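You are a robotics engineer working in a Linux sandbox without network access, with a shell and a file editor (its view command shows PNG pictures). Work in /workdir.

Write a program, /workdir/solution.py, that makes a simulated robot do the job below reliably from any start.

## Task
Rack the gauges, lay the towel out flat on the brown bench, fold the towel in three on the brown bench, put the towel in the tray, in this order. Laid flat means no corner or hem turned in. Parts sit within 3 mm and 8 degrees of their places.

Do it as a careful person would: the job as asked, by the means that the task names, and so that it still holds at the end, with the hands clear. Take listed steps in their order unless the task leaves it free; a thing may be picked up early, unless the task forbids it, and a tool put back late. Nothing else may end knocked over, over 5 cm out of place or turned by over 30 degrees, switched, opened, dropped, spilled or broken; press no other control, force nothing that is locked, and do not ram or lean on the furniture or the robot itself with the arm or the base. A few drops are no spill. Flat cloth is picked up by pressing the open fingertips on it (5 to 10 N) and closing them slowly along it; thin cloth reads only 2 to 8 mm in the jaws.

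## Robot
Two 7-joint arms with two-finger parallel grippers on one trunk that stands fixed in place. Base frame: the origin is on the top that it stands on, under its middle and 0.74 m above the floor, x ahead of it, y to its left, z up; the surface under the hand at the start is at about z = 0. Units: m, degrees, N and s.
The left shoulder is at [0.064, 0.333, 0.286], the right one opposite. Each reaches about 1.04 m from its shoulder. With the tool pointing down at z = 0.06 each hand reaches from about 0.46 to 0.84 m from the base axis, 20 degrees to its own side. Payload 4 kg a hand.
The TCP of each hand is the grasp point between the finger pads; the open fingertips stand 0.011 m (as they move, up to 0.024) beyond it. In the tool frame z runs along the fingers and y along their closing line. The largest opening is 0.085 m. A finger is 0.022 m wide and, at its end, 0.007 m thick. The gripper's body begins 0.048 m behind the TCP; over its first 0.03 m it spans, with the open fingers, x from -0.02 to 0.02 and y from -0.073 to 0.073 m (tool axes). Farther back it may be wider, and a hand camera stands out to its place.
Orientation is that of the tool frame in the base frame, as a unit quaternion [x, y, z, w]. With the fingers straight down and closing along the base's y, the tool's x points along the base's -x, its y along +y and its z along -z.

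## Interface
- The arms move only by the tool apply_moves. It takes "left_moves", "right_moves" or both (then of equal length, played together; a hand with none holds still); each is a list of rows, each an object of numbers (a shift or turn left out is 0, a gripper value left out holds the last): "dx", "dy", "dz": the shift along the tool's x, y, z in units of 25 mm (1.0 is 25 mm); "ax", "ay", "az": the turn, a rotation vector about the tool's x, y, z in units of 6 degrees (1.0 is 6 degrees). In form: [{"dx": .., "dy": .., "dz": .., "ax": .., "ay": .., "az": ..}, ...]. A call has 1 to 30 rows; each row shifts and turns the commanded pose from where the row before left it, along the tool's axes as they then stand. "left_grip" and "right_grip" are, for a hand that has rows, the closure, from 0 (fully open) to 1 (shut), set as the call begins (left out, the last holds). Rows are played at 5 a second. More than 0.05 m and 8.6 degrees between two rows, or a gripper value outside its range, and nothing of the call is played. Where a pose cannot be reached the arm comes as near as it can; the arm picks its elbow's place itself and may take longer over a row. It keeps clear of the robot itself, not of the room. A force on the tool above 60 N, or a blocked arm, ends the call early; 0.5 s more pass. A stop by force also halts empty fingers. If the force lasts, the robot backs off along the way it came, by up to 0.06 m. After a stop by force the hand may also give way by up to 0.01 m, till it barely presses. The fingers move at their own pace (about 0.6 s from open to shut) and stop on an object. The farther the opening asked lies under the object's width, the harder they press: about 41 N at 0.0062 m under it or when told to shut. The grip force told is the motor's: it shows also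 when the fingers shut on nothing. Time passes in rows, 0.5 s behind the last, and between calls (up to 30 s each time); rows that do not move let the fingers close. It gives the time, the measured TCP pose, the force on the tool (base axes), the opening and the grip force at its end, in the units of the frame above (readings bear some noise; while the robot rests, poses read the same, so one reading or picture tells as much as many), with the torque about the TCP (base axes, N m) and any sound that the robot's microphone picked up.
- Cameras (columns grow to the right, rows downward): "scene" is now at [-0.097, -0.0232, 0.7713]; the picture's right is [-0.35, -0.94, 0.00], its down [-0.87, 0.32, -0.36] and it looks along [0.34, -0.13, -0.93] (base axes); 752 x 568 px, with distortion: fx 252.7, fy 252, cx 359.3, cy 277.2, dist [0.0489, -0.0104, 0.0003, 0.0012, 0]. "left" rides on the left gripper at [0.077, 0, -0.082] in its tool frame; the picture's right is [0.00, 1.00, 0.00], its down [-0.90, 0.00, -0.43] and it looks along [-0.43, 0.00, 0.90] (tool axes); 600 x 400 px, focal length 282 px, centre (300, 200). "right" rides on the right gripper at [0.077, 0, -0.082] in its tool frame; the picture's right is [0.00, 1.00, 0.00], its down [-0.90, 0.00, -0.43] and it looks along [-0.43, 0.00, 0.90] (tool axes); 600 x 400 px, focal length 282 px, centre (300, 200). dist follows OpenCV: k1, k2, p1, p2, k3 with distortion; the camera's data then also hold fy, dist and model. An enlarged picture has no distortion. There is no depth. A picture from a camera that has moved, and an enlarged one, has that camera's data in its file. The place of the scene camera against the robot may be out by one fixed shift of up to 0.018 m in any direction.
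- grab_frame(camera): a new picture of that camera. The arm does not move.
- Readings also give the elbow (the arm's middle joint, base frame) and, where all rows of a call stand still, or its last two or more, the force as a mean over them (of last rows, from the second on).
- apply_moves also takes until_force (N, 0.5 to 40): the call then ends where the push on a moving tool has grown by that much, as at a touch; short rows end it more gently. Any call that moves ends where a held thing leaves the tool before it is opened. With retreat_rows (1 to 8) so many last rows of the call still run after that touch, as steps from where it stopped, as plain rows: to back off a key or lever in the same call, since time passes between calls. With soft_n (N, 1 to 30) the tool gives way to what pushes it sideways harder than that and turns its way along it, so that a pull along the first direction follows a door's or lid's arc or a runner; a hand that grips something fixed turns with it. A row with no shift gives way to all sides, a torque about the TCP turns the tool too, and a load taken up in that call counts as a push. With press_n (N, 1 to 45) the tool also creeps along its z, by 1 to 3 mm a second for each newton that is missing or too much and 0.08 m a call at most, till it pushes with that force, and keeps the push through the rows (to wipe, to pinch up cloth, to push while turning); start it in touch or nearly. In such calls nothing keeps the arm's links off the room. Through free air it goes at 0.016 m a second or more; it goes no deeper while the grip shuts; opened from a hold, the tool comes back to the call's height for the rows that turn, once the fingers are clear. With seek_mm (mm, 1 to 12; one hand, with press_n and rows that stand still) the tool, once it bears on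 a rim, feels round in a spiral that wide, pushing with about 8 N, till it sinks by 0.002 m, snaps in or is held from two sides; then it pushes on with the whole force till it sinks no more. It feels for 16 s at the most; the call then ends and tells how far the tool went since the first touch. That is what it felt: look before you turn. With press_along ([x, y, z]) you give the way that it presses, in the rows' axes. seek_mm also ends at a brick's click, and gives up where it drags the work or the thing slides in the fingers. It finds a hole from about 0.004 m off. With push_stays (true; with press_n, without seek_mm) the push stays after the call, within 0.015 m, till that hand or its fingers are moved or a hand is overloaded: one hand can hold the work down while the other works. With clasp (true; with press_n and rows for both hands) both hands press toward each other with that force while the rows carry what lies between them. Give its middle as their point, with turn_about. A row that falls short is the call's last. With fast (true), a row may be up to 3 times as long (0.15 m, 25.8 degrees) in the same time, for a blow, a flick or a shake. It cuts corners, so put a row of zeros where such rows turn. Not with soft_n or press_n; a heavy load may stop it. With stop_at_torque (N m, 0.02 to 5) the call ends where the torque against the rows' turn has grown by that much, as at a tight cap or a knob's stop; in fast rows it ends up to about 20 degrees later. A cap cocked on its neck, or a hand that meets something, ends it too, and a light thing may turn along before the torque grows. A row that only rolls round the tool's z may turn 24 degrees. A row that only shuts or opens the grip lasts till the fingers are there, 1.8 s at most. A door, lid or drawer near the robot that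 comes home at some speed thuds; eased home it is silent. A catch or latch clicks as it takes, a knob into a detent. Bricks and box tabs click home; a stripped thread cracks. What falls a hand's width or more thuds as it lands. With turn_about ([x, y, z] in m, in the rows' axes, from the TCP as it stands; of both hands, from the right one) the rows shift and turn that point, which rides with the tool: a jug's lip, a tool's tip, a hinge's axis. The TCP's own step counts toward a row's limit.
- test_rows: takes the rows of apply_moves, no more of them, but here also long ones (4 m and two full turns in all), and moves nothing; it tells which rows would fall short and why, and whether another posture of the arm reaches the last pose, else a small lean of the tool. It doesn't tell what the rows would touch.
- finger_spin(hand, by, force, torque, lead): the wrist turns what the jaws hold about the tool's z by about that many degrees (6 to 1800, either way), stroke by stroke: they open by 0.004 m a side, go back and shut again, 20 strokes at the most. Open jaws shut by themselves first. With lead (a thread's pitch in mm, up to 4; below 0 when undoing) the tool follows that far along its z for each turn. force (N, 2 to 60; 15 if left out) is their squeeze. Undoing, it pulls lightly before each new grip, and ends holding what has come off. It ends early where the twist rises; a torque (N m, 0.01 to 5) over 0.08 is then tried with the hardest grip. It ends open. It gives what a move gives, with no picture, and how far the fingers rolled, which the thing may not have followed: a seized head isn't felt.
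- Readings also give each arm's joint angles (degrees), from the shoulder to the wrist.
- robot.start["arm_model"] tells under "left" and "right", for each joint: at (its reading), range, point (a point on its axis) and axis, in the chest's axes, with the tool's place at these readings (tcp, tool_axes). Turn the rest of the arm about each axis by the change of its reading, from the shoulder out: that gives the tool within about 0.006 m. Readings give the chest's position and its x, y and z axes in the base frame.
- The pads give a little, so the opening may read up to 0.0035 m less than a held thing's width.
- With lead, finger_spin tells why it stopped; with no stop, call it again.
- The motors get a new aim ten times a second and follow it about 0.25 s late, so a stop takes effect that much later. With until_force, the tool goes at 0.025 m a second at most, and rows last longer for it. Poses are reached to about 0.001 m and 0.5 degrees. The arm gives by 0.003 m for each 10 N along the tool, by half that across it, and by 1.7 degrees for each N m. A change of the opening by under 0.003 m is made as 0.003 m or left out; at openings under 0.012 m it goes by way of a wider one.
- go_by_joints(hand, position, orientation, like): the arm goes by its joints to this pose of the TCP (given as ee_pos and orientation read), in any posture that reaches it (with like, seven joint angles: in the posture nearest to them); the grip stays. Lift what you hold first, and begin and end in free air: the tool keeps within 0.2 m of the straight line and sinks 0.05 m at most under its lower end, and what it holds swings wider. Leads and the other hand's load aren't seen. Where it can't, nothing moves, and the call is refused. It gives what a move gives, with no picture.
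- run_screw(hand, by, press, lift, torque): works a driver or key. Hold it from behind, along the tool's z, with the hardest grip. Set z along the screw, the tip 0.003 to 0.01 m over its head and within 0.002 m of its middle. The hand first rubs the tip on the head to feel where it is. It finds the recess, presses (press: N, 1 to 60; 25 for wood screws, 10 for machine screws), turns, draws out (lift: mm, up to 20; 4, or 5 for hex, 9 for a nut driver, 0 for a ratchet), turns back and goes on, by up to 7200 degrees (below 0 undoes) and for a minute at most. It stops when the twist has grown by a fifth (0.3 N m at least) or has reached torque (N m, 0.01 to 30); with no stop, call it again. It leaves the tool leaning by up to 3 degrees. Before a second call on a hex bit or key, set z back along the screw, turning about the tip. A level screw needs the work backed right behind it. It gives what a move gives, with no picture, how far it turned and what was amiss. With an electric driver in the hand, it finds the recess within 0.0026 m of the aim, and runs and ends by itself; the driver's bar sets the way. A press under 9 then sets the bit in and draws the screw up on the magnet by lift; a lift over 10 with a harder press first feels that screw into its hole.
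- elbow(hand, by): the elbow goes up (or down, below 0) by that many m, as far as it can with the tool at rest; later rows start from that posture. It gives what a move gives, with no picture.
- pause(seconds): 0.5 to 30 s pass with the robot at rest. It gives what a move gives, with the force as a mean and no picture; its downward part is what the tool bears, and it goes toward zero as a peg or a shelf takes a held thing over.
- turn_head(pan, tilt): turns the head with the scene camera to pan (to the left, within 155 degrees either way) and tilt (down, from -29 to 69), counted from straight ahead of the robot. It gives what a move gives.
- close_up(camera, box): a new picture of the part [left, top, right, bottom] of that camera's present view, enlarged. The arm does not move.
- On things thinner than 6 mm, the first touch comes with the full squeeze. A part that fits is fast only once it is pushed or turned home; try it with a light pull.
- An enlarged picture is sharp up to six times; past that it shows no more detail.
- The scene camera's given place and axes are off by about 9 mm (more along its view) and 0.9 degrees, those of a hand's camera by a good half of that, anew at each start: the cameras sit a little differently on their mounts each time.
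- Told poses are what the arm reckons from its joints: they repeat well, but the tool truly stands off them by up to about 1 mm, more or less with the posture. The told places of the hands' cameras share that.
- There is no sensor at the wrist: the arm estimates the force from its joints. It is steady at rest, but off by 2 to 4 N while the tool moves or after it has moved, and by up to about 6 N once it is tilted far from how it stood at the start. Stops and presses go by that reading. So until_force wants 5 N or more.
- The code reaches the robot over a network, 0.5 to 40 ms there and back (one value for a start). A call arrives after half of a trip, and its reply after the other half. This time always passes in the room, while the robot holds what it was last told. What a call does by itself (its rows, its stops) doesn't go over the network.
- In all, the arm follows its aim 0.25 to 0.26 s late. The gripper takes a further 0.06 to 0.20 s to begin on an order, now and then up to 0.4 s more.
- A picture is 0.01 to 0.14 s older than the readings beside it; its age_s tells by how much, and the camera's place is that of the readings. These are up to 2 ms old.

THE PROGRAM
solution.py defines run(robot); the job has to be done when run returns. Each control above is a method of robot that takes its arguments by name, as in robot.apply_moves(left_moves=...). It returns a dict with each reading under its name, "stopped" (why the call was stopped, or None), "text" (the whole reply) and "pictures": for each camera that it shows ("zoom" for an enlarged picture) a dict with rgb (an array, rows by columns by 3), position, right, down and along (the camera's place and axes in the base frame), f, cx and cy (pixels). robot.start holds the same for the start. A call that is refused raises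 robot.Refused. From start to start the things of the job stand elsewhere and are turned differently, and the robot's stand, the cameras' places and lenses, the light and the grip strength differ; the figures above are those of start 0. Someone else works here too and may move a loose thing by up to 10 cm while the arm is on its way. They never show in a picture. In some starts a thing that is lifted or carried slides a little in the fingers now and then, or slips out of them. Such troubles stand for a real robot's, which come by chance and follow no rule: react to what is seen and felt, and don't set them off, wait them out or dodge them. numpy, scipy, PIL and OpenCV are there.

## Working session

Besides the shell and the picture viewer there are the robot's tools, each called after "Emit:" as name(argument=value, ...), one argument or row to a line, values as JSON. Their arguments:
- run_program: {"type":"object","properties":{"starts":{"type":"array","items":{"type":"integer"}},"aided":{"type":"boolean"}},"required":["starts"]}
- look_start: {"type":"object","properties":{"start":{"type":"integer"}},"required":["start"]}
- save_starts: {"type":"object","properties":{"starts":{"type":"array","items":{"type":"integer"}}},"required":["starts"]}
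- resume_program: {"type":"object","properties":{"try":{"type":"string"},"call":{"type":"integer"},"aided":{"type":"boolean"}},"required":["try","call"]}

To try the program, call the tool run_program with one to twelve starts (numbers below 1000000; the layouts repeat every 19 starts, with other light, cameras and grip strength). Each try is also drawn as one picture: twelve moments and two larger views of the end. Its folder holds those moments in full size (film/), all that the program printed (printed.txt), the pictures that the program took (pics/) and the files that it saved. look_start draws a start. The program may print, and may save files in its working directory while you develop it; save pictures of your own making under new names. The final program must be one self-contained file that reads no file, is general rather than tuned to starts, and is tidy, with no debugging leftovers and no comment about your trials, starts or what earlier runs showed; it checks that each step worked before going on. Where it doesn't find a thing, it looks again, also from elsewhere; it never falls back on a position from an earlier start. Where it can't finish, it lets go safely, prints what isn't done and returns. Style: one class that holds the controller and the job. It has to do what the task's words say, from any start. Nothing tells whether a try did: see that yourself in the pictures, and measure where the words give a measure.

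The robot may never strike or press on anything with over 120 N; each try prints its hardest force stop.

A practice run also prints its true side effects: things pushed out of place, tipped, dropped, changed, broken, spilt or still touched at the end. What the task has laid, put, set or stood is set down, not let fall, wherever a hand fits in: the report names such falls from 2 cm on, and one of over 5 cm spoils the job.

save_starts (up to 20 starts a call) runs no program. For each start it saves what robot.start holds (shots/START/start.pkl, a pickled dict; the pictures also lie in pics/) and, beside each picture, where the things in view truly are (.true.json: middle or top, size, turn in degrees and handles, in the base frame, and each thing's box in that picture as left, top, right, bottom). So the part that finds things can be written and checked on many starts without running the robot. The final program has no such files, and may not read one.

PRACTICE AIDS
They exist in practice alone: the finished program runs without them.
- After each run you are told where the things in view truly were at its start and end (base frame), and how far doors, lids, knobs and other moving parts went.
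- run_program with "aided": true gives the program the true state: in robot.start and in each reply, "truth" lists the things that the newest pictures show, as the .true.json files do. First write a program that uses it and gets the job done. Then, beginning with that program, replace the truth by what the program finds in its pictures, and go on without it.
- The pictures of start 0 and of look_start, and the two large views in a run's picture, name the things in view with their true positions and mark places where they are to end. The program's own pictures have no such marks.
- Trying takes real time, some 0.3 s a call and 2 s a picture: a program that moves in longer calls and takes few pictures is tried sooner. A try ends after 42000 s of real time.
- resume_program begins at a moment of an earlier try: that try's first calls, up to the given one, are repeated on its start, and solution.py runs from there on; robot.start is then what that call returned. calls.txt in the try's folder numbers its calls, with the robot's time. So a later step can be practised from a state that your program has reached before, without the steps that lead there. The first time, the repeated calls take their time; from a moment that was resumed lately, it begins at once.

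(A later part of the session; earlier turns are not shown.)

Emit:
run_program(
  starts=[57,58,59,60,61,62,64,65,67,69,72,73],
  aided=true,
)

```text
start 57: the program ran to its end; ended at 487 s after 261 calls; force stops 0; side effects: none; picture: runs/011_start57/film.png
truly, at the start (base frame, m): red plug gauge middle [0.379, -0.543, 0.03], turned -62.0 degrees; green plug gauge middle [0.334, -0.491, 0.03], turned -141.0 degrees; blue plug gauge middle [0.299, -0.358, 0.03], turned 44.0 degrees; white plug gauge middle [0.323, -0.287, 0.03], turned -49.0 degrees; orange plug gauge middle [0.435, -0.533, 0.03], turned 52.0 degrees; black plug gauge middle [0.397, -0.422, 0.03], turned -169.0 degrees; towel middle [0.264, -0.088, 0.023], its own corners [[0.289, -0.18, 0.003], [0.206, -0.097, 0.003], [0.208, -0.097, 0.058], [0.407, 0.0, 0.049]], 27% lying open; brown bench top [0.145, -0.17, 0.0], turned 90.0 degrees; tray top [0.262, 0.112, 0.004], turned 82.0 degrees; blue tray middle [0.262, 0.112, 0.018], turned 82.0 degrees
truly, at the end (base frame, m): red plug gauge middle [0.236, -0.652, 0.036], turned -100.0 degrees; green plug gauge middle [0.235, -0.61, 0.036], turned 166.0 degrees; blue plug gauge middle [0.235, -0.565, 0.036], turned 44.0 degrees; white plug gauge middle [0.235, -0.521, 0.036], turned -42.0 degrees; orange plug gauge middle [0.235, -0.473, 0.036], turned 88.0 degrees; black plug gauge middle [0.235, -0.423, 0.036], turned -154.0 degrees; towel middle [0.318, 0.345, 0.026], its own corners [[0.425, 0.27, 0.016], [0.205, 0.355, 0.02], [0.252, 0.3, 0.011], [0.41, 0.297, 0.007]], 25% lying open; brown bench top [0.145, -0.17, 0.0], turned 90.0 degrees; tray top [0.323, 0.364, 0.004], turned 81.0 degrees; blue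 tray middle [0.323, 0.364, 0.018], turned 81.0 degrees

start 58: the program ran to its end; ended at 624 s after 285 calls; force stops 0; side effects: none; picture: runs/011_start58/film.png
truly, at the start (base frame, m): red plug gauge middle [0.412, -0.247, 0.03], turned -120.0 degrees; green plug gauge middle [0.349, -0.336, 0.03], turned 67.0 degrees; blue plug gauge middle [0.317, -0.104, 0.03], turned -162.0 degrees; white plug gauge middle [0.472, -0.171, 0.03], turned -97.0 degrees; orange plug gauge middle [0.434, -0.394, 0.03], turned -122.0 degrees; black plug gauge middle [0.46, -0.01, 0.03], turned -155.0 degrees; towel middle [0.335, 0.159, 0.019], its own corners [[0.37, 0.056, 0.003], [0.289, 0.147, 0.003], [0.303, 0.153, 0.061], [0.491, 0.269, 0.005]], 33% lying open; brown bench top [0.145, 0.13, 0.0], turned 90.0 degrees
truly, at the end (base frame, m): red plug gauge middle [0.235, -0.354, 0.036], turned -128.0 degrees; green plug gauge middle [0.235, -0.31, 0.036], turned 112.0 degrees; blue plug gauge middle [0.235, -0.267, 0.036], turned -155.0 degrees; white plug gauge middle [0.235, -0.22, 0.036], turned -150.0 degrees; orange plug gauge middle [0.235, -0.174, 0.036], turned -137.0 degrees; black plug gauge middle [0.236, -0.123, 0.036], turned -170.0 degrees; towel middle [0.195, 0.542, 0.017], its own corners [[0.314, 0.589, 0.031], [0.072, 0.618, 0.013], [0.052, 0.533, 0.012], [0.297, 0.481, 0.015]], 33% lying open; brown bench top [0.145, 0.13, 0.0], turned 90.0 degrees; tray top [0.19, 0.55, 0.004], turned 80.0 degrees; blue tray middle [0.19, 0.55, 0.018], turned 80.0 degrees

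start 59: the program ran to its end; ended at 574 s after 304 calls; force stops 0; side effects: none; picture: runs/011_start59/film.png
truly, at the start (base frame, m): red plug gauge middle [0.306, -0.296, 0.03], turned 114.0 degrees; green plug gauge middle [0.39, -0.269, 0.03], turned 24.0 degrees; blue plug gauge middle [0.31, -0.245, 0.03], turned 163.0 degrees; white plug gauge middle [0.259, -0.009, 0.03], turned 86.0 degrees; orange plug gauge middle [0.361, -0.389, 0.03], turned 6.0 degrees; black plug gauge middle [0.394, -0.109, 0.03], turned 164.0 degrees; towel middle [0.219, 0.104, 0.019], its own corners [[0.246, 0.004, 0.003], [0.176, 0.091, 0.003], [0.189, 0.087, 0.054], [0.367, 0.226, 0.003]], 32% lying open; brown bench top [0.145, 0.13, 0.0], turned 90.0 degrees
truly, at the end (base frame, m): red plug gauge middle [0.236, -0.353, 0.036], turned 121.0 degrees; green plug gauge middle [0.235, -0.31, 0.036], turned -13.0 degrees; blue plug gauge middle [0.235, -0.266, 0.036], turned 149.0 degrees; white plug gauge middle [0.235, -0.221, 0.036], turned 42.0 degrees; orange plug gauge middle [0.234, -0.174, 0.036], turned 28.0 degrees; black plug gauge middle [0.235, -0.122, 0.036], turned 142.0 degrees; towel middle [0.245, 0.191, 0.009], its own corners [[0.379, 0.302, 0.003], [0.274, 0.281, 0.01], [0.146, 0.015, 0.004], [0.278, -0.025, 0.005]], 60% lying open; brown bench top [0.145, 0.13, 0.0], turned 90.0 degrees
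FAILED

start 60: the program ran to its end; ended at 601 s after 283 calls; force stops 0; side effects: none; picture: runs/011_start60/film.png
truly, at the start (base frame, m): red plug gauge middle [0.315, -0.075, 0.03], turned -103.0 degrees; green plug gauge middle [0.367, 0.001, 0.03], turned 33.0 degrees; blue plug gauge middle [0.247, 0.044, 0.03], turned 140.0 degrees; white plug gauge middle [0.307, 0.065, 0.03], turned -152.0 degrees; orange plug gauge middle [0.388, -0.117, 0.03], turned 157.0 degrees; black plug gauge middle [0.4, -0.369, 0.03], turned -117.0 degrees; towel middle [0.286, 0.169, 0.02], its own corners [[0.308, 0.087, 0.009], [0.26, 0.127, 0.003], [0.209, 0.314, 0.003], [0.434, 0.261, 0.004]], 36% lying open; brown bench top [0.145, 0.18, 0.0], turned 90.0 degrees; blue tray middle [0.168, 0.566, 0.018], turned 81.0 degrees
truly, at the end (base frame, m): red plug gauge middle [0.235, -0.302, 0.036], turned -103.0 degrees; green plug gauge middle [0.235, -0.259, 0.036], turned -27.0 degrees; blue plug gauge middle [0.235, -0.216, 0.036], turned 102.0 degrees; white plug gauge middle [0.235, -0.172, 0.036], turned -107.0 degrees; orange plug gauge middle [0.235, -0.124, 0.036], turned 134.0 degrees; black plug gauge middle [0.235, -0.073, 0.036], turned -117.0 degrees; towel middle [0.154, 0.552, 0.024], its own corners [[0.094, 0.503, 0.007], [0.216, 0.488, 0.007], [0.284, 0.549, 0.007], [0.098, 0.593, 0.007]], 23% lying open; brown bench top [0.145, 0.18, 0.0], turned 90.0 degrees; tray top [0.168, 0.566, 0.004], turned 81.0 degrees; blue tray middle [0.168, 0.566, 0.018], turned 81.0 degrees

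start 61: the program ran to its end; ended at 750 s after 346 calls; force stops 0; side effects: none; picture: runs/011_start61/film.png
truly, at the start (base frame, m): red plug gauge middle [0.165, -0.365, 0.03], turned -111.0 degrees; green plug gauge middle [0.375, -0.267, 0.03], turned -114.0 degrees; blue plug gauge middle [0.363, -0.104, 0.03], turned 67.0 degrees; white plug gauge middle [0.33, -0.297, 0.03], turned 87.0 degrees; orange plug gauge middle [0.431, -0.286, 0.03], turned -158.0 degrees; black plug gauge middle [0.372, -0.013, 0.03], turned -163.0 degrees; towel middle [0.243, 0.138, 0.023], its own corners [[0.219, 0.039, 0.008], [0.18, 0.145, 0.004], [0.177, 0.156, 0.033], [0.419, 0.21, 0.003]], 29% lying open; brown bench top [0.145, 0.13, 0.0], turned 90.0 degrees; tray top [0.27, 0.564, 0.004], turned 103.0 degrees
truly, at the end (base frame, m): red plug gauge middle [0.234, -0.353, 0.036], turned -89.0 degrees; green plug gauge middle [0.234, -0.31, 0.036], turned -129.0 degrees; blue plug gauge middle [0.234, -0.266, 0.036], turned -11.0 degrees; white plug gauge middle [0.234, -0.221, 0.036], turned 87.0 degrees; orange plug gauge middle [0.234, -0.174, 0.036], turned -159.0 degrees; black plug gauge middle [0.234, -0.123, 0.036], turned 173.0 degrees; towel middle [0.329, 0.195, 0.014], its own corners [[0.323, 0.315, 0.034], [0.424, 0.118, 0.037], [0.353, 0.071, 0.003], [0.275, 0.323, 0.003]], 30% lying open; brown bench top [0.145, 0.13, 0.0], turned 90.0 degrees; tray top [0.27, 0.564, 0.004], turned 103.0 degrees
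FAILED

start 62: the program ran to its end; ended at 541 s after 219 calls; force stops 0; side effects: none; picture: runs/011_start62/film.png
truly, at the start (base frame, m): red plug gauge middle [0.339, -0.075, 0.03], turned -78.0 degrees; green plug gauge middle [0.286, -0.317, 0.03], turned -69.0 degrees; blue plug gauge middle [0.288, -0.036, 0.03], turned 52.0 degrees; white plug gauge middle [0.346, -0.027, 0.03], turned -160.0 degrees; orange plug gauge middle [0.433, -0.265, 0.03], turned -81.0 degrees; black plug gauge middle [0.374, -0.198, 0.03], turned -27.0 degrees; towel middle [0.282, 0.107, 0.022], its own corners [[0.322, 0.021, 0.003], [0.255, 0.09, 0.003], [0.264, 0.104, 0.065], [0.405, 0.258, 0.005]], 31% lying open; brown bench top [0.145, 0.13, 0.0], turned 90.0 degrees
truly, at the end (base frame, m): red plug gauge middle [0.235, -0.354, 0.036], turned -55.0 degrees; green plug gauge middle [0.235, -0.311, 0.036], turned -84.0 degrees; blue plug gauge middle [0.235, -0.266, 0.036], turned -19.0 degrees; white plug gauge middle [0.235, -0.221, 0.036], turned 155.0 degrees; orange plug gauge middle [0.235, -0.175, 0.036], turned -36.0 degrees; black plug gauge middle [0.234, -0.124, 0.036], turned -52.0 degrees; towel middle [0.326, 0.441, 0.022], its own corners [[0.128, 0.401, 0.021], [0.134, 0.437, 0.031], [0.505, 0.491, 0.003], [0.538, 0.417, 0.017]], 30% lying open; brown bench top [0.145, 0.13, 0.0], turned 90.0 degrees; tray top [0.162, 0.563, 0.004], turned 103.0 degrees
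FAILED

start 64: the program ran to its end; ended at 493 s after 260 calls; force stops 0; side effects: none; picture: runs/011_start64/film.png
truly, at the start (base frame, m): red plug gauge middle [0.322, -0.44, 0.03], turned -61.0 degrees; green plug gauge middle [0.322, -0.376, 0.03], turned -121.0 degrees; blue plug gauge middle [0.334, -0.627, 0.03], turned 147.0 degrees; white plug gauge middle [0.41, -0.337, 0.03], turned -157.0 degrees; orange plug gauge middle [0.372, -0.573, 0.03], turned -94.0 degrees; black plug gauge middle [0.323, -0.318, 0.03], turned 48.0 degrees; towel middle [0.218, -0.158, 0.023], its own corners [[0.213, -0.253, 0.003], [0.165, -0.151, 0.003], [0.15, -0.147, 0.045], [0.406, -0.094, 0.003]], 29% lying open; brown bench top [0.145, -0.17, 0.0], turned 90.0 degrees; tray top [0.297, 0.148, 0.004], turned 92.0 degrees; blue tray middle [0.297, 0.148, 0.018], turned 92.0 degrees
truly, at the end (base frame, m): red plug gauge middle [0.235, -0.652, 0.036], turned -121.0 degrees; green plug gauge middle [0.235, -0.61, 0.036], turned -114.0 degrees; blue plug gauge middle [0.236, -0.566, 0.036], turned 124.0 degrees; white plug gauge middle [0.235, -0.521, 0.036], turned -150.0 degrees; orange plug gauge middle [0.235, -0.474, 0.036], turned -139.0 degrees; black plug gauge middle [0.235, -0.424, 0.036], turned 33.0 degrees; towel middle [0.291, 0.365, 0.019], its own corners [[0.178, 0.296, 0.022], [0.418, 0.308, 0.007], [0.431, 0.404, 0.007], [0.172, 0.383, 0.029]], 30% lying open; brown bench top [0.145, -0.17, 0.0], turned 90.0 degrees; tray top [0.299, 0.351, 0.004], turned 91.0 degrees; blue tray middle [0.299, 0.351, 0.018], turned 91.0 degrees

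start 65: the program ran to its end; ended at 610 s after 282 calls; force stops 0; side effects: none; picture: runs/011_start65/film.png
truly, at the start (base frame, m): red plug gauge middle [0.403, -0.178, 0.03], turned 3.0 degrees; green plug gauge middle [0.356, -0.292, 0.03], turned 8.0 degrees; blue plug gauge middle [0.39, -0.472, 0.03], turned -125.0 degrees; white plug gauge middle [0.402, -0.051, 0.03], turned 84.0 degrees; orange plug gauge middle [0.283, -0.468, 0.03], turned -164.0 degrees; black plug gauge middle [0.309, -0.059, 0.03], turned -178.0 degrees; towel middle [0.225, 0.085, 0.018], its own corners [[0.244, -0.017, 0.003], [0.181, 0.073, 0.003], [0.19, 0.072, 0.052], [0.369, 0.205, 0.005]], 33% lying open; brown bench top [0.145, 0.13, 0.0], turned 90.0 degrees; tray top [0.297, 0.519, 0.004], turned 104.0 degrees; blue tray middle [0.297, 0.519, 0.018], turned 104.0 degrees
truly, at the end (base frame, m): red plug gauge middle [0.235, -0.353, 0.036], turned -42.0 degrees; green plug gauge middle [0.234, -0.31, 0.036], turned -29.0 degrees; blue plug gauge middle [0.235, -0.267, 0.036], turned -133.0 degrees; white plug gauge middle [0.235, -0.221, 0.036], turned 76.0 degrees; orange plug gauge middle [0.235, -0.174, 0.036], turned -112.0 degrees; black plug gauge middle [0.235, -0.123, 0.036], turned 155.0 degrees; towel middle [0.352, 0.177, 0.004], its own corners [[0.454, 0.304, 0.009], [0.196, 0.302, 0.016], [0.256, -0.058, 0.003], [0.529, 0.003, 0.004]], 87% lying open; brown bench top [0.145, 0.13, 0.0], turned 90.0 degrees; tray top [0.297, 0.519, 0.004], turned 104.0 degrees
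FAILED

start 67: the program ran to its end; ended at 1376 s after 547 calls; force stops 1, the hardest at 68 N; side effects: none; picture: runs/011_start67/film.png
truly, at the start (base frame, m): red plug gauge middle [0.184, -0.146, 0.03], turned -12.0 degrees; green plug gauge middle [0.285, -0.311, 0.03], turned 142.0 degrees; blue plug gauge middle [0.327, -0.215, 0.03], turned 98.0 degrees; white plug gauge middle [0.192, -0.402, 0.03], turned -92.0 degrees; orange plug gauge middle [0.182, -0.291, 0.03], turned 2.0 degrees; black plug gauge middle [0.266, -0.191, 0.03], turned 58.0 degrees; towel middle [0.307, 0.045, 0.02], its own corners [[0.261, -0.048, 0.003], [0.269, 0.055, 0.003], [0.264, 0.055, 0.056], [0.499, 0.032, 0.005]], 31% lying open; brown bench top [0.265, 0.131, 0.0], turned 45.0 degrees; tray top [0.56, 0.242, 0.004], turned 48.0 degrees; blue tray middle [0.56, 0.242, 0.018], turned 48.0 degrees
truly, at the end (base frame, m): red plug gauge middle [-0.012, -0.274, 0.036], turned 131.0 degrees; green plug gauge middle [-0.19, 0.07, 0.03], turned -78.0 degrees; blue plug gauge middle [0.049, -0.212, 0.036], turned 112.0 degrees; white plug gauge middle [0.081, -0.181, 0.036], turned -145.0 degrees; orange plug gauge middle [0.114, -0.148, 0.036], turned -28.0 degrees; black plug gauge middle [0.15, -0.112, 0.036], turned 51.0 degrees; towel middle [0.515, 0.214, 0.023], its own corners [[0.507, 0.037, 0.01], [0.46, 0.146, 0.003], [0.422, 0.256, 0.021], [0.608, 0.146, 0.024]], 36% lying open; brown bench top [0.265, 0.131, 0.0], turned 45.0 degrees; tray top [0.542, 0.259, 0.004], turned 51.0 degrees; blue tray middle [0.542, 0.259, 0.018], turned 51.0 degrees

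start 69: the program ran to its end; ended at 626 s after 294 calls; force stops 0; side effects: none; picture: runs/011_start69/film.png
truly, at the start (base frame, m): red plug gauge middle [0.351, -0.2, 0.03], turned 118.0 degrees; green plug gauge middle [0.361, 0.019, 0.03], turned 85.0 degrees; blue plug gauge middle [0.423, -0.241, 0.03], turned -61.0 degrees; white plug gauge middle [0.346, -0.063, 0.03], turned -7.0 degrees; orange plug gauge middle [0.381, -0.451, 0.03], turned 80.0 degrees; black plug gauge middle [0.37, -0.378, 0.03], turned 136.0 degrees; towel middle [0.275, 0.097, 0.023], its own corners [[0.32, 0.01, 0.003], [0.248, 0.082, 0.003], [0.237, 0.066, 0.073], [0.382, 0.249, 0.005]], 28% lying open; brown bench top [0.145, 0.13, 0.0], turned 90.0 degrees
truly, at the end (base frame, m): red plug gauge middle [0.235, -0.353, 0.036], turned 118.0 degrees; green plug gauge middle [0.235, -0.31, 0.036], turned 25.0 degrees; blue plug gauge middle [0.234, -0.266, 0.036], turned -84.0 degrees; white plug gauge middle [0.235, -0.222, 0.036], turned -45.0 degrees; orange plug gauge middle [0.235, -0.174, 0.036], turned 95.0 degrees; black plug gauge middle [0.236, -0.123, 0.036], turned 128.0 degrees; towel middle [0.376, 0.15, 0.007], its own corners [[0.289, 0.217, 0.003], [0.341, 0.402, 0.006], [0.325, 0.088, 0.003], [0.467, -0.09, 0.003]], 68% lying open; brown bench top [0.145, 0.13, 0.0], turned 90.0 degrees
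FAILED

start 72: the program ran to its end; ended at 572 s after 282 calls; force stops 0; side effects: none; picture: runs/011_start72/film.png
truly, at the start (base frame, m): red plug gauge middle [0.308, -0.12, 0.03], turned 48.0 degrees; green plug gauge middle [0.289, -0.277, 0.03], turned -129.0 degrees; blue plug gauge middle [0.392, -0.001, 0.03], turned -22.0 degrees; white plug gauge middle [0.418, -0.242, 0.03], turned 157.0 degrees; orange plug gauge middle [0.423, -0.058, 0.03], turned 137.0 degrees; black plug gauge middle [0.36, -0.128, 0.03], turned -157.0 degrees; towel middle [0.328, 0.138, 0.02], its own corners [[0.361, 0.034, 0.003], [0.279, 0.124, 0.003], [0.294, 0.122, 0.041], [0.483, 0.257, 0.003]], 32% lying open; brown bench top [0.145, 0.18, 0.0], turned 90.0 degrees
truly, at the end (base frame, m): red plug gauge middle [0.235, -0.303, 0.036], turned 48.0 degrees; green plug gauge middle [0.235, -0.26, 0.036], turned -110.0 degrees; blue plug gauge middle [0.235, -0.217, 0.036], turned -15.0 degrees; white plug gauge middle [0.235, -0.172, 0.036], turned 157.0 degrees; orange plug gauge middle [0.235, -0.124, 0.036], turned 115.0 degrees; black plug gauge middle [0.236, -0.073, 0.036], turned 173.0 degrees; towel middle [0.317, 0.181, 0.013], its own corners [[0.227, 0.214, 0.003], [0.385, 0.412, 0.003], [0.368, -0.004, 0.025], [0.269, 0.016, 0.003]], 42% lying open; brown bench top [0.145, 0.18, 0.0], turned 90.0 degrees; tray top [0.191, 0.586, 0.004], turned 100.0 degrees
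FAILED

start 73: the program ran to its end; ended at 633 s after 284 calls; force stops 0; side effects: none; picture: runs/011_start73/film.png
truly, at the start (base frame, m): red plug gauge middle [0.147, 0.111, 0.03], turned 6.0 degrees; green plug gauge middle [0.157, 0.07, 0.03], turned 26.0 degrees; blue plug gauge middle [0.111, 0.167, 0.03], turned -157.0 degrees; white plug gauge middle [0.135, -0.07, 0.03], turned 100.0 degrees; orange plug gauge middle [0.043, 0.185, 0.03], turned -7.0 degrees; black plug gauge middle [0.188, -0.158, 0.03], turned 57.0 degrees; towel middle [0.24, -0.32, 0.02], its own corners [[0.182, -0.248, 0.003], [0.269, -0.303, 0.003], [0.283, -0.29, 0.064], [0.162, -0.456, 0.005]], 29% lying open; brown bench top [0.305, -0.28, 0.0], turned -90.0 degrees; blue tray middle [0.161, -0.574, 0.018], turned -109.0 degrees
truly, at the end (base frame, m): red plug gauge middle [0.215, 0.204, 0.036], turned -16.0 degrees; green plug gauge middle [0.215, 0.161, 0.036], turned 19.0 degrees; blue plug gauge middle [0.215, 0.117, 0.036], turned 165.0 degrees; white plug gauge middle [0.216, 0.07, 0.036], turned 146.0 degrees; orange plug gauge middle [0.214, 0.025, 0.036], turned 12.0 degrees; black plug gauge middle [0.215, -0.027, 0.036], turned 79.0 degrees; towel middle [0.157, -0.559, 0.024], its own corners [[0.094, -0.537, 0.007], [0.267, -0.568, 0.007], [0.253, -0.578, 0.007], [0.093, -0.575, 0.007]], 24% lying open; brown bench top [0.305, -0.28, 0.0], turned -90.0 degrees; tray top [0.161, -0.574, 0.004], turned -109.0 degrees; blue tray middle [0.161, -0.574, 0.018], turned -109.0 degrees
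```

```bash
cd /workdir; cat > tw.sh <<'EOF'
#!/bin/bash
# compact towel-phase digest
python3 - "$@" <<'PY'
import sys,re,os
for s in sys.argv[1:]:
    out=[]; on=False
    for l in open('runs/%s/log.txt'%s.replace('/','_start')):
        m=re.match(r'\[(\d+)s w(\d+) c(\d+) v(\d+)\] (.*)',l)
        if not m:
            if 'Error' in l: out.append(l.strip()[:70])
            continue
        t=re.sub(r'np.float64|array|namespace|[()\[\],\x27]','',m[5]).split(); k=t[0]
        f=lambda x,n=0:('%.*f'%(n,1000*float(x)))
        if k=='variant': out.append('/'.join(t[1:]))
        if k in('gauges','GAUGES'): out.append('G%s@%s'%('ok' if k=='gauges' else 'FAIL',m[1])); on=True
        if k=='!!': out.append('!'+' '.join(t[1:4] if t[1]!='refused' else ['ref']+t[-4:])[:45])
        if not on: continue
        if k=='towel': out.append('\n  c%s v%s a%s'%(m[3],m[4],t[-2][:4]))
        if k=='TRUE': out.append('T'+t[1])
        if k=='chosen': out.append('%s:%s%s %s'%(t[1],t[2][:4],'e' if t[3]=='True' else 'p',''.join(x[0] if x.isalpha() else x for x in t[4:])))
        if k=='pinched': out.append('P'+'/'.join(f(x) for x in t[1::2]))
        if k=='span': out.append('sp'+f(t[1]))
        if k=='laid' and float(t[1])<0.0012 or k=='laid' and len(t)>12 and float(t[5])<0.0012: out.append('LOST')
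        if k=='carried': out.append('car'+'/'.join(f(x) for x in t[1:]))
        if k=='sight' and (float(t[4])>0.006 or abs(float(t[2]))+abs(float(t[3]))>0.02): out.append('sight?'+'/'.join(f(x) for x in t[2:5]))
        if k=='flat?': out.append('flat?'+'/'.join(f(x) for x in t[1:]))
        if k=='folded?': out.append('fold%s?'%t[1]+'/'.join(f(x) for x in t[2:]))
        if k in('FLAT','FOLDED','STOWED','raised','fold','stow'): out.append(k if k!='STOWED' else k+f(t[1]))
    print('==',s,*out)
PY
EOF
./tw.sh 011/{57,58,59,60,61,62,64,65,67,69,72,73}
```

```text
== 011/57 0.028/False Gok@172 
  c137 v40 a0.31 T0.31 5.0:0.28p r90l270 P4/8 sp274 raised 
  c164 v44 a0.83 T0.83 0.8:0.44e r270l270 P6/4 
  c190 v48 a0.96 T0.99 flat?433/274/13/10/56 FLAT fold P4/6 car4/6 
  c217 v52 a0.66 T0.69 fold2?295/275/6/5/1000 fold P4/6 car4/6 
  c239 v55 a0.35 T0.38 fold1?157/280/9/5/1007 FOLDED stow P11 car10 
  c261 v59 a0.24 T0.25 STOWED-8
== 011/58 0.02/True Gok@199 
  c127 v37 a0.32 T0.33 3.3:0.28p r180l292 
  c136 v38 a0.32 T0.33 4.8:0.28p r248l90 P7/12 !stopped in row sp348 
  c164 v42 a0.45 T0.45 4.6:0.28p r248l90 P7/4 sp253 raised 
  c191 v46 a0.45 T0.46 3.9:0.28p r248l180 P4/7 sp260 raised 
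  c221 v50 a0.96 T0.98 flat?434/275/14/7/27 FLAT fold P4/5 car4/5 
  c243 v53 a0.65 T0.68 fold2?293/277/11/3/1000 fold P4/3 car4/3 
  c264 v56 a0.37 T0.39 fold1?165/280/9/5/1000 FOLDED stow P8 car8 
  c285 v60 a0.31 T0.33 STOWED-18
== 011/59 0.028/True Gok@217 
  c142 v42 a0.32 T0.32 4.8:0.0e l315 P4 
  c161 v44 a0.44 T0.45 3.9:0.52p r270l90 P7/4 sp522 
  c188 v48 a0.61 T0.62 0.6:0.28e r248l180 P4/4 
  c214 v52 a0.86 T0.87 1.1:0.44e r270l68 P4/4 !None "left hand !None "left hand !None "left hand !stopped in row 
  c252 v59 a0.33 T0.32 1.0:0.44e l0r180 P0/9 
  c284 v66 a0.34 T0.34 2.9:0.44e l0r180 P5/9 
  c304 v69 a0.60 T0.6 raise RuntimeError(reason) RuntimeError: the towel doesn't come to lie flat
== 011/60 0.02/False Gok@213 
  c126 v37 a0.40 T0.4 4.7:0.44p l68r90 P3/5 sp489 
  c153 v41 a0.54 T0.56 3.3:0.44p l68r270 P8/3 sp423 
  c178 v45 a0.73 T0.75 1.0:0.28e r90l0 P4/4 
  c198 v48 a0.89 T0.89 0.2:0.44e l68r90 P7/4 
  c220 v52 a0.97 T0.98 flat?433/278/9/8/0 FLAT fold P8/6 car8/6 
  c243 v56 a0.65 T0.67 fold2?289/278/14/4/999 fold P4/4 car4/4 
  c264 v59 a0.36 T0.37 fold1?158/282/7/6/1000 FOLDED stow !stopped in row P11 car10 
  c283 v63 a0.22 T0.23 STOWED1
== 011/61 0.028/False !joints stopped left !ref -0.027 0.093 travel take_gauge Gok@326 
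  c196 v56 a0.29 T0.29 5.2:0.0e l315 P4 
  c216 v58 a0.47 T0.47 3.3:0.52p r270l90 P4/6 sp532 
  c247 v62 a0.57 T0.59 2.2:0.28e r248l180 P6/4 
  c271 v66 a0.86 T0.87 1.4:0.44e r270l90 P4/6 
  c294 v69 a0.87 T0.88 0.9:0.28e r0l248 P4/6 !None left hand !None left hand 
  c320 v72 a0.29 T0.31 5.7:0.28e r248l90 P7/0 
  c345 v75 a0.29 T0.3 raise RuntimeError(reason) RuntimeError: the towel doesn't come to lie flat
== 011/62 0.02/False !joints stopped left !stopped in row Gok@250 
  c143 v45 a0.32 T0.31 4.3:0.28p r0l90 P7/5 !stopped in row sp363 raised raised !None left hand 
  c172 v49 a0.28 T0.3 3.2:0.44p l0r112 sight?16/-16/4 
  c183 v51 a0.30 T0.3 4.6:0.44p l90r292 !ref 0.003 0.093 travel pinch !ref 0.003 0.093 travel pinch 
  c190 v52 a0.30 T0.3 4.2:0.44p l0r112 sight?16/-15/3 
  c200 v54 a0.30 T0.3 4.6:0.44p l90r292 !ref 0.005 0.093 travel pinch !ref 0.005 0.093 travel pinch 
  c207 v55 a0.30 T0.3 4.2:0.44p l0r292 sight?17/-15/3 
  c215 v57 a0.30 T0.3 raise RuntimeError(reason) RuntimeError: the towel doesn't come to lie flat
== 011/64 0.02/True Gok@172 
  c139 v40 a0.29 T0.29 3.4:0.28p r90l270 P4/7 sp282 raised 
  c164 v43 a0.86 T0.86 0.4:0.44e r270l270 P6/6 
  c190 v47 a0.96 T0.97 flat?428/277/10/12/32 FLAT fold P4/6 car4/6 
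  c217 v51 a0.66 T0.67 fold2?292/279/7/4/1000 fold P5/4 car5/4 
  c238 v54 a0.36 T0.37 fold1?157/284/12/6/999 FOLDED stow P10 car9 
  c260 v58 a0.29 T0.3 STOWED-11
== 011/65 0.028/True Gok@213 
  c138 v39 a0.33 T0.33 4.9:0.0e r135 P4 
  c157 v41 a0.47 T0.47 4.3:0.52p r270l270 P8/4 sp488 
  c188 v45 a0.60 T0.61 1.0:0.28e r180l292 P4/4 
  c210 v48 a0.85 T0.85 0.7:0.28e r0l292 P4/7 
  c234 v52 a0.86 T0.88 1.0:0.28e r180l292 P5/4 
  c258 v55 a0.95 T0.95 flat?424/278/35/7/19 0.9:0.28e r0l292 P5/4 
  c282 v59 a0.87 T0.87 raise RuntimeError(reason) RuntimeError: the towel doesn't come to lie flat
== 011/67 0.028/False !ref -0.029 0.093 travel put_gauge !ref -0.029 0.093 travel put_gauge !ref -0.029 0.093 travel put_gauge !ref -0.029 0.093 travel put_gauge !joints stopped left !stopped in row !ref -0.036 0.093 travel take_gauge GFAIL@973 
  c368 v130 a0.31 T0.31 4.2:0.28p l90r270 P4/11 sp397 !stopped in row 
  c394 v134 a0.75 T0.72 1.6:0.44e r90l270 P4/6 
  c414 v137 a0.96 T0.97 flat?427/280/47/15/27 0.1:0.44e r90l270 P5/4 
  c438 v141 a0.85 T0.87 0.2:0.44e r270l270 P4/6 
  c462 v145 a0.85 T0.87 0.3:0.44e r90l270 !stopped in row P6/0 
  c485 v149 a0.97 T0.99 flat?437/274/11/5/28 FLAT fold P4/4 car4/4 
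  c504 v152 a0.67 T0.68 fold2?298/279/3/3/1000 fold P6/6 car6/6 
  c523 v155 a0.37 T0.37 fold1?160/284/14/5/1006 FOLDED stow P8 car8 
  c542 v159 a0.35 T0.36 STOWED103
== 011/69 0.028/False !ref 0.054 0.038 travel put_gauge Gok@207 
  c133 v37 a0.27 T0.28 4.8:0.0e l315 P4 
  c150 v39 a0.43 T0.44 3.4:0.52p r270l90 P7/4 sp532 
  c181 v43 a0.58 T0.6 3.7:0.44e r270l270 P4/3 
  c206 v47 a0.54 T0.57 2.8:0.28e r248l180 P5/7 
  c232 v51 a0.86 T0.88 1.1:0.44e r270l68 P6/4 !None "left hand !None "left hand !None "left hand !stopped in row 
  c272 v58 a0.33 T0.35 5.4:0.0e l45 P6 
  c293 v61 a0.66 T0.68 raise RuntimeError(reason) RuntimeError: the towel doesn't come to lie flat
== 011/72 0.02/False Gok@208 
  c128 v38 a0.32 T0.32 5.0:0.0e l225 P12 
  c145 v40 a0.52 T0.52 4.6:0.44p r270l90 P13/9 sp487 
  c173 v44 a0.42 T0.43 3.5:0.44p r270l90 P8/5 sp429 
  c201 v48 a0.83 T0.84 2.2:0.44e r270l90 P7/5 
  c227 v52 a0.87 T0.88 3.5:0.52p r270l90 P5/6 sp532 
  c255 v56 a0.59 T0.6 4.2:0.44p r270l90 P5/5 sp418 
  c282 v59 a0.42 T0.42 raise RuntimeError(reason) RuntimeError: the towel doesn't come to lie flat
== 011/73 0.028/False Gok@235 
  c133 v42 a0.29 T0.29 4.6:0.28p l292r90 P8/8 sp246 
  c156 v45 a0.75 T0.75 0.6:0.28e r90l270 P4/4 
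  c180 v49 a0.97 T0.98 flat?429/281/29/12/34 0.4:0.44e r90l90 P6/4 
  c200 v52 a0.85 T0.86 0.4:0.44e r90l270 P4/4 
  c222 v56 a0.98 T0.99 flat?439/278/7/6/43 FLAT fold P6/4 car6/4 
  c246 v60 a0.66 T0.69 fold2?294/280/5/3/1000 fold P5/6 car4/6 
  c265 v63 a0.36 T0.36 fold1?158/286/3/4/1000 FOLDED stow P9 car9 
  c284 v67 a0.24 T0.24 STOWED5
```

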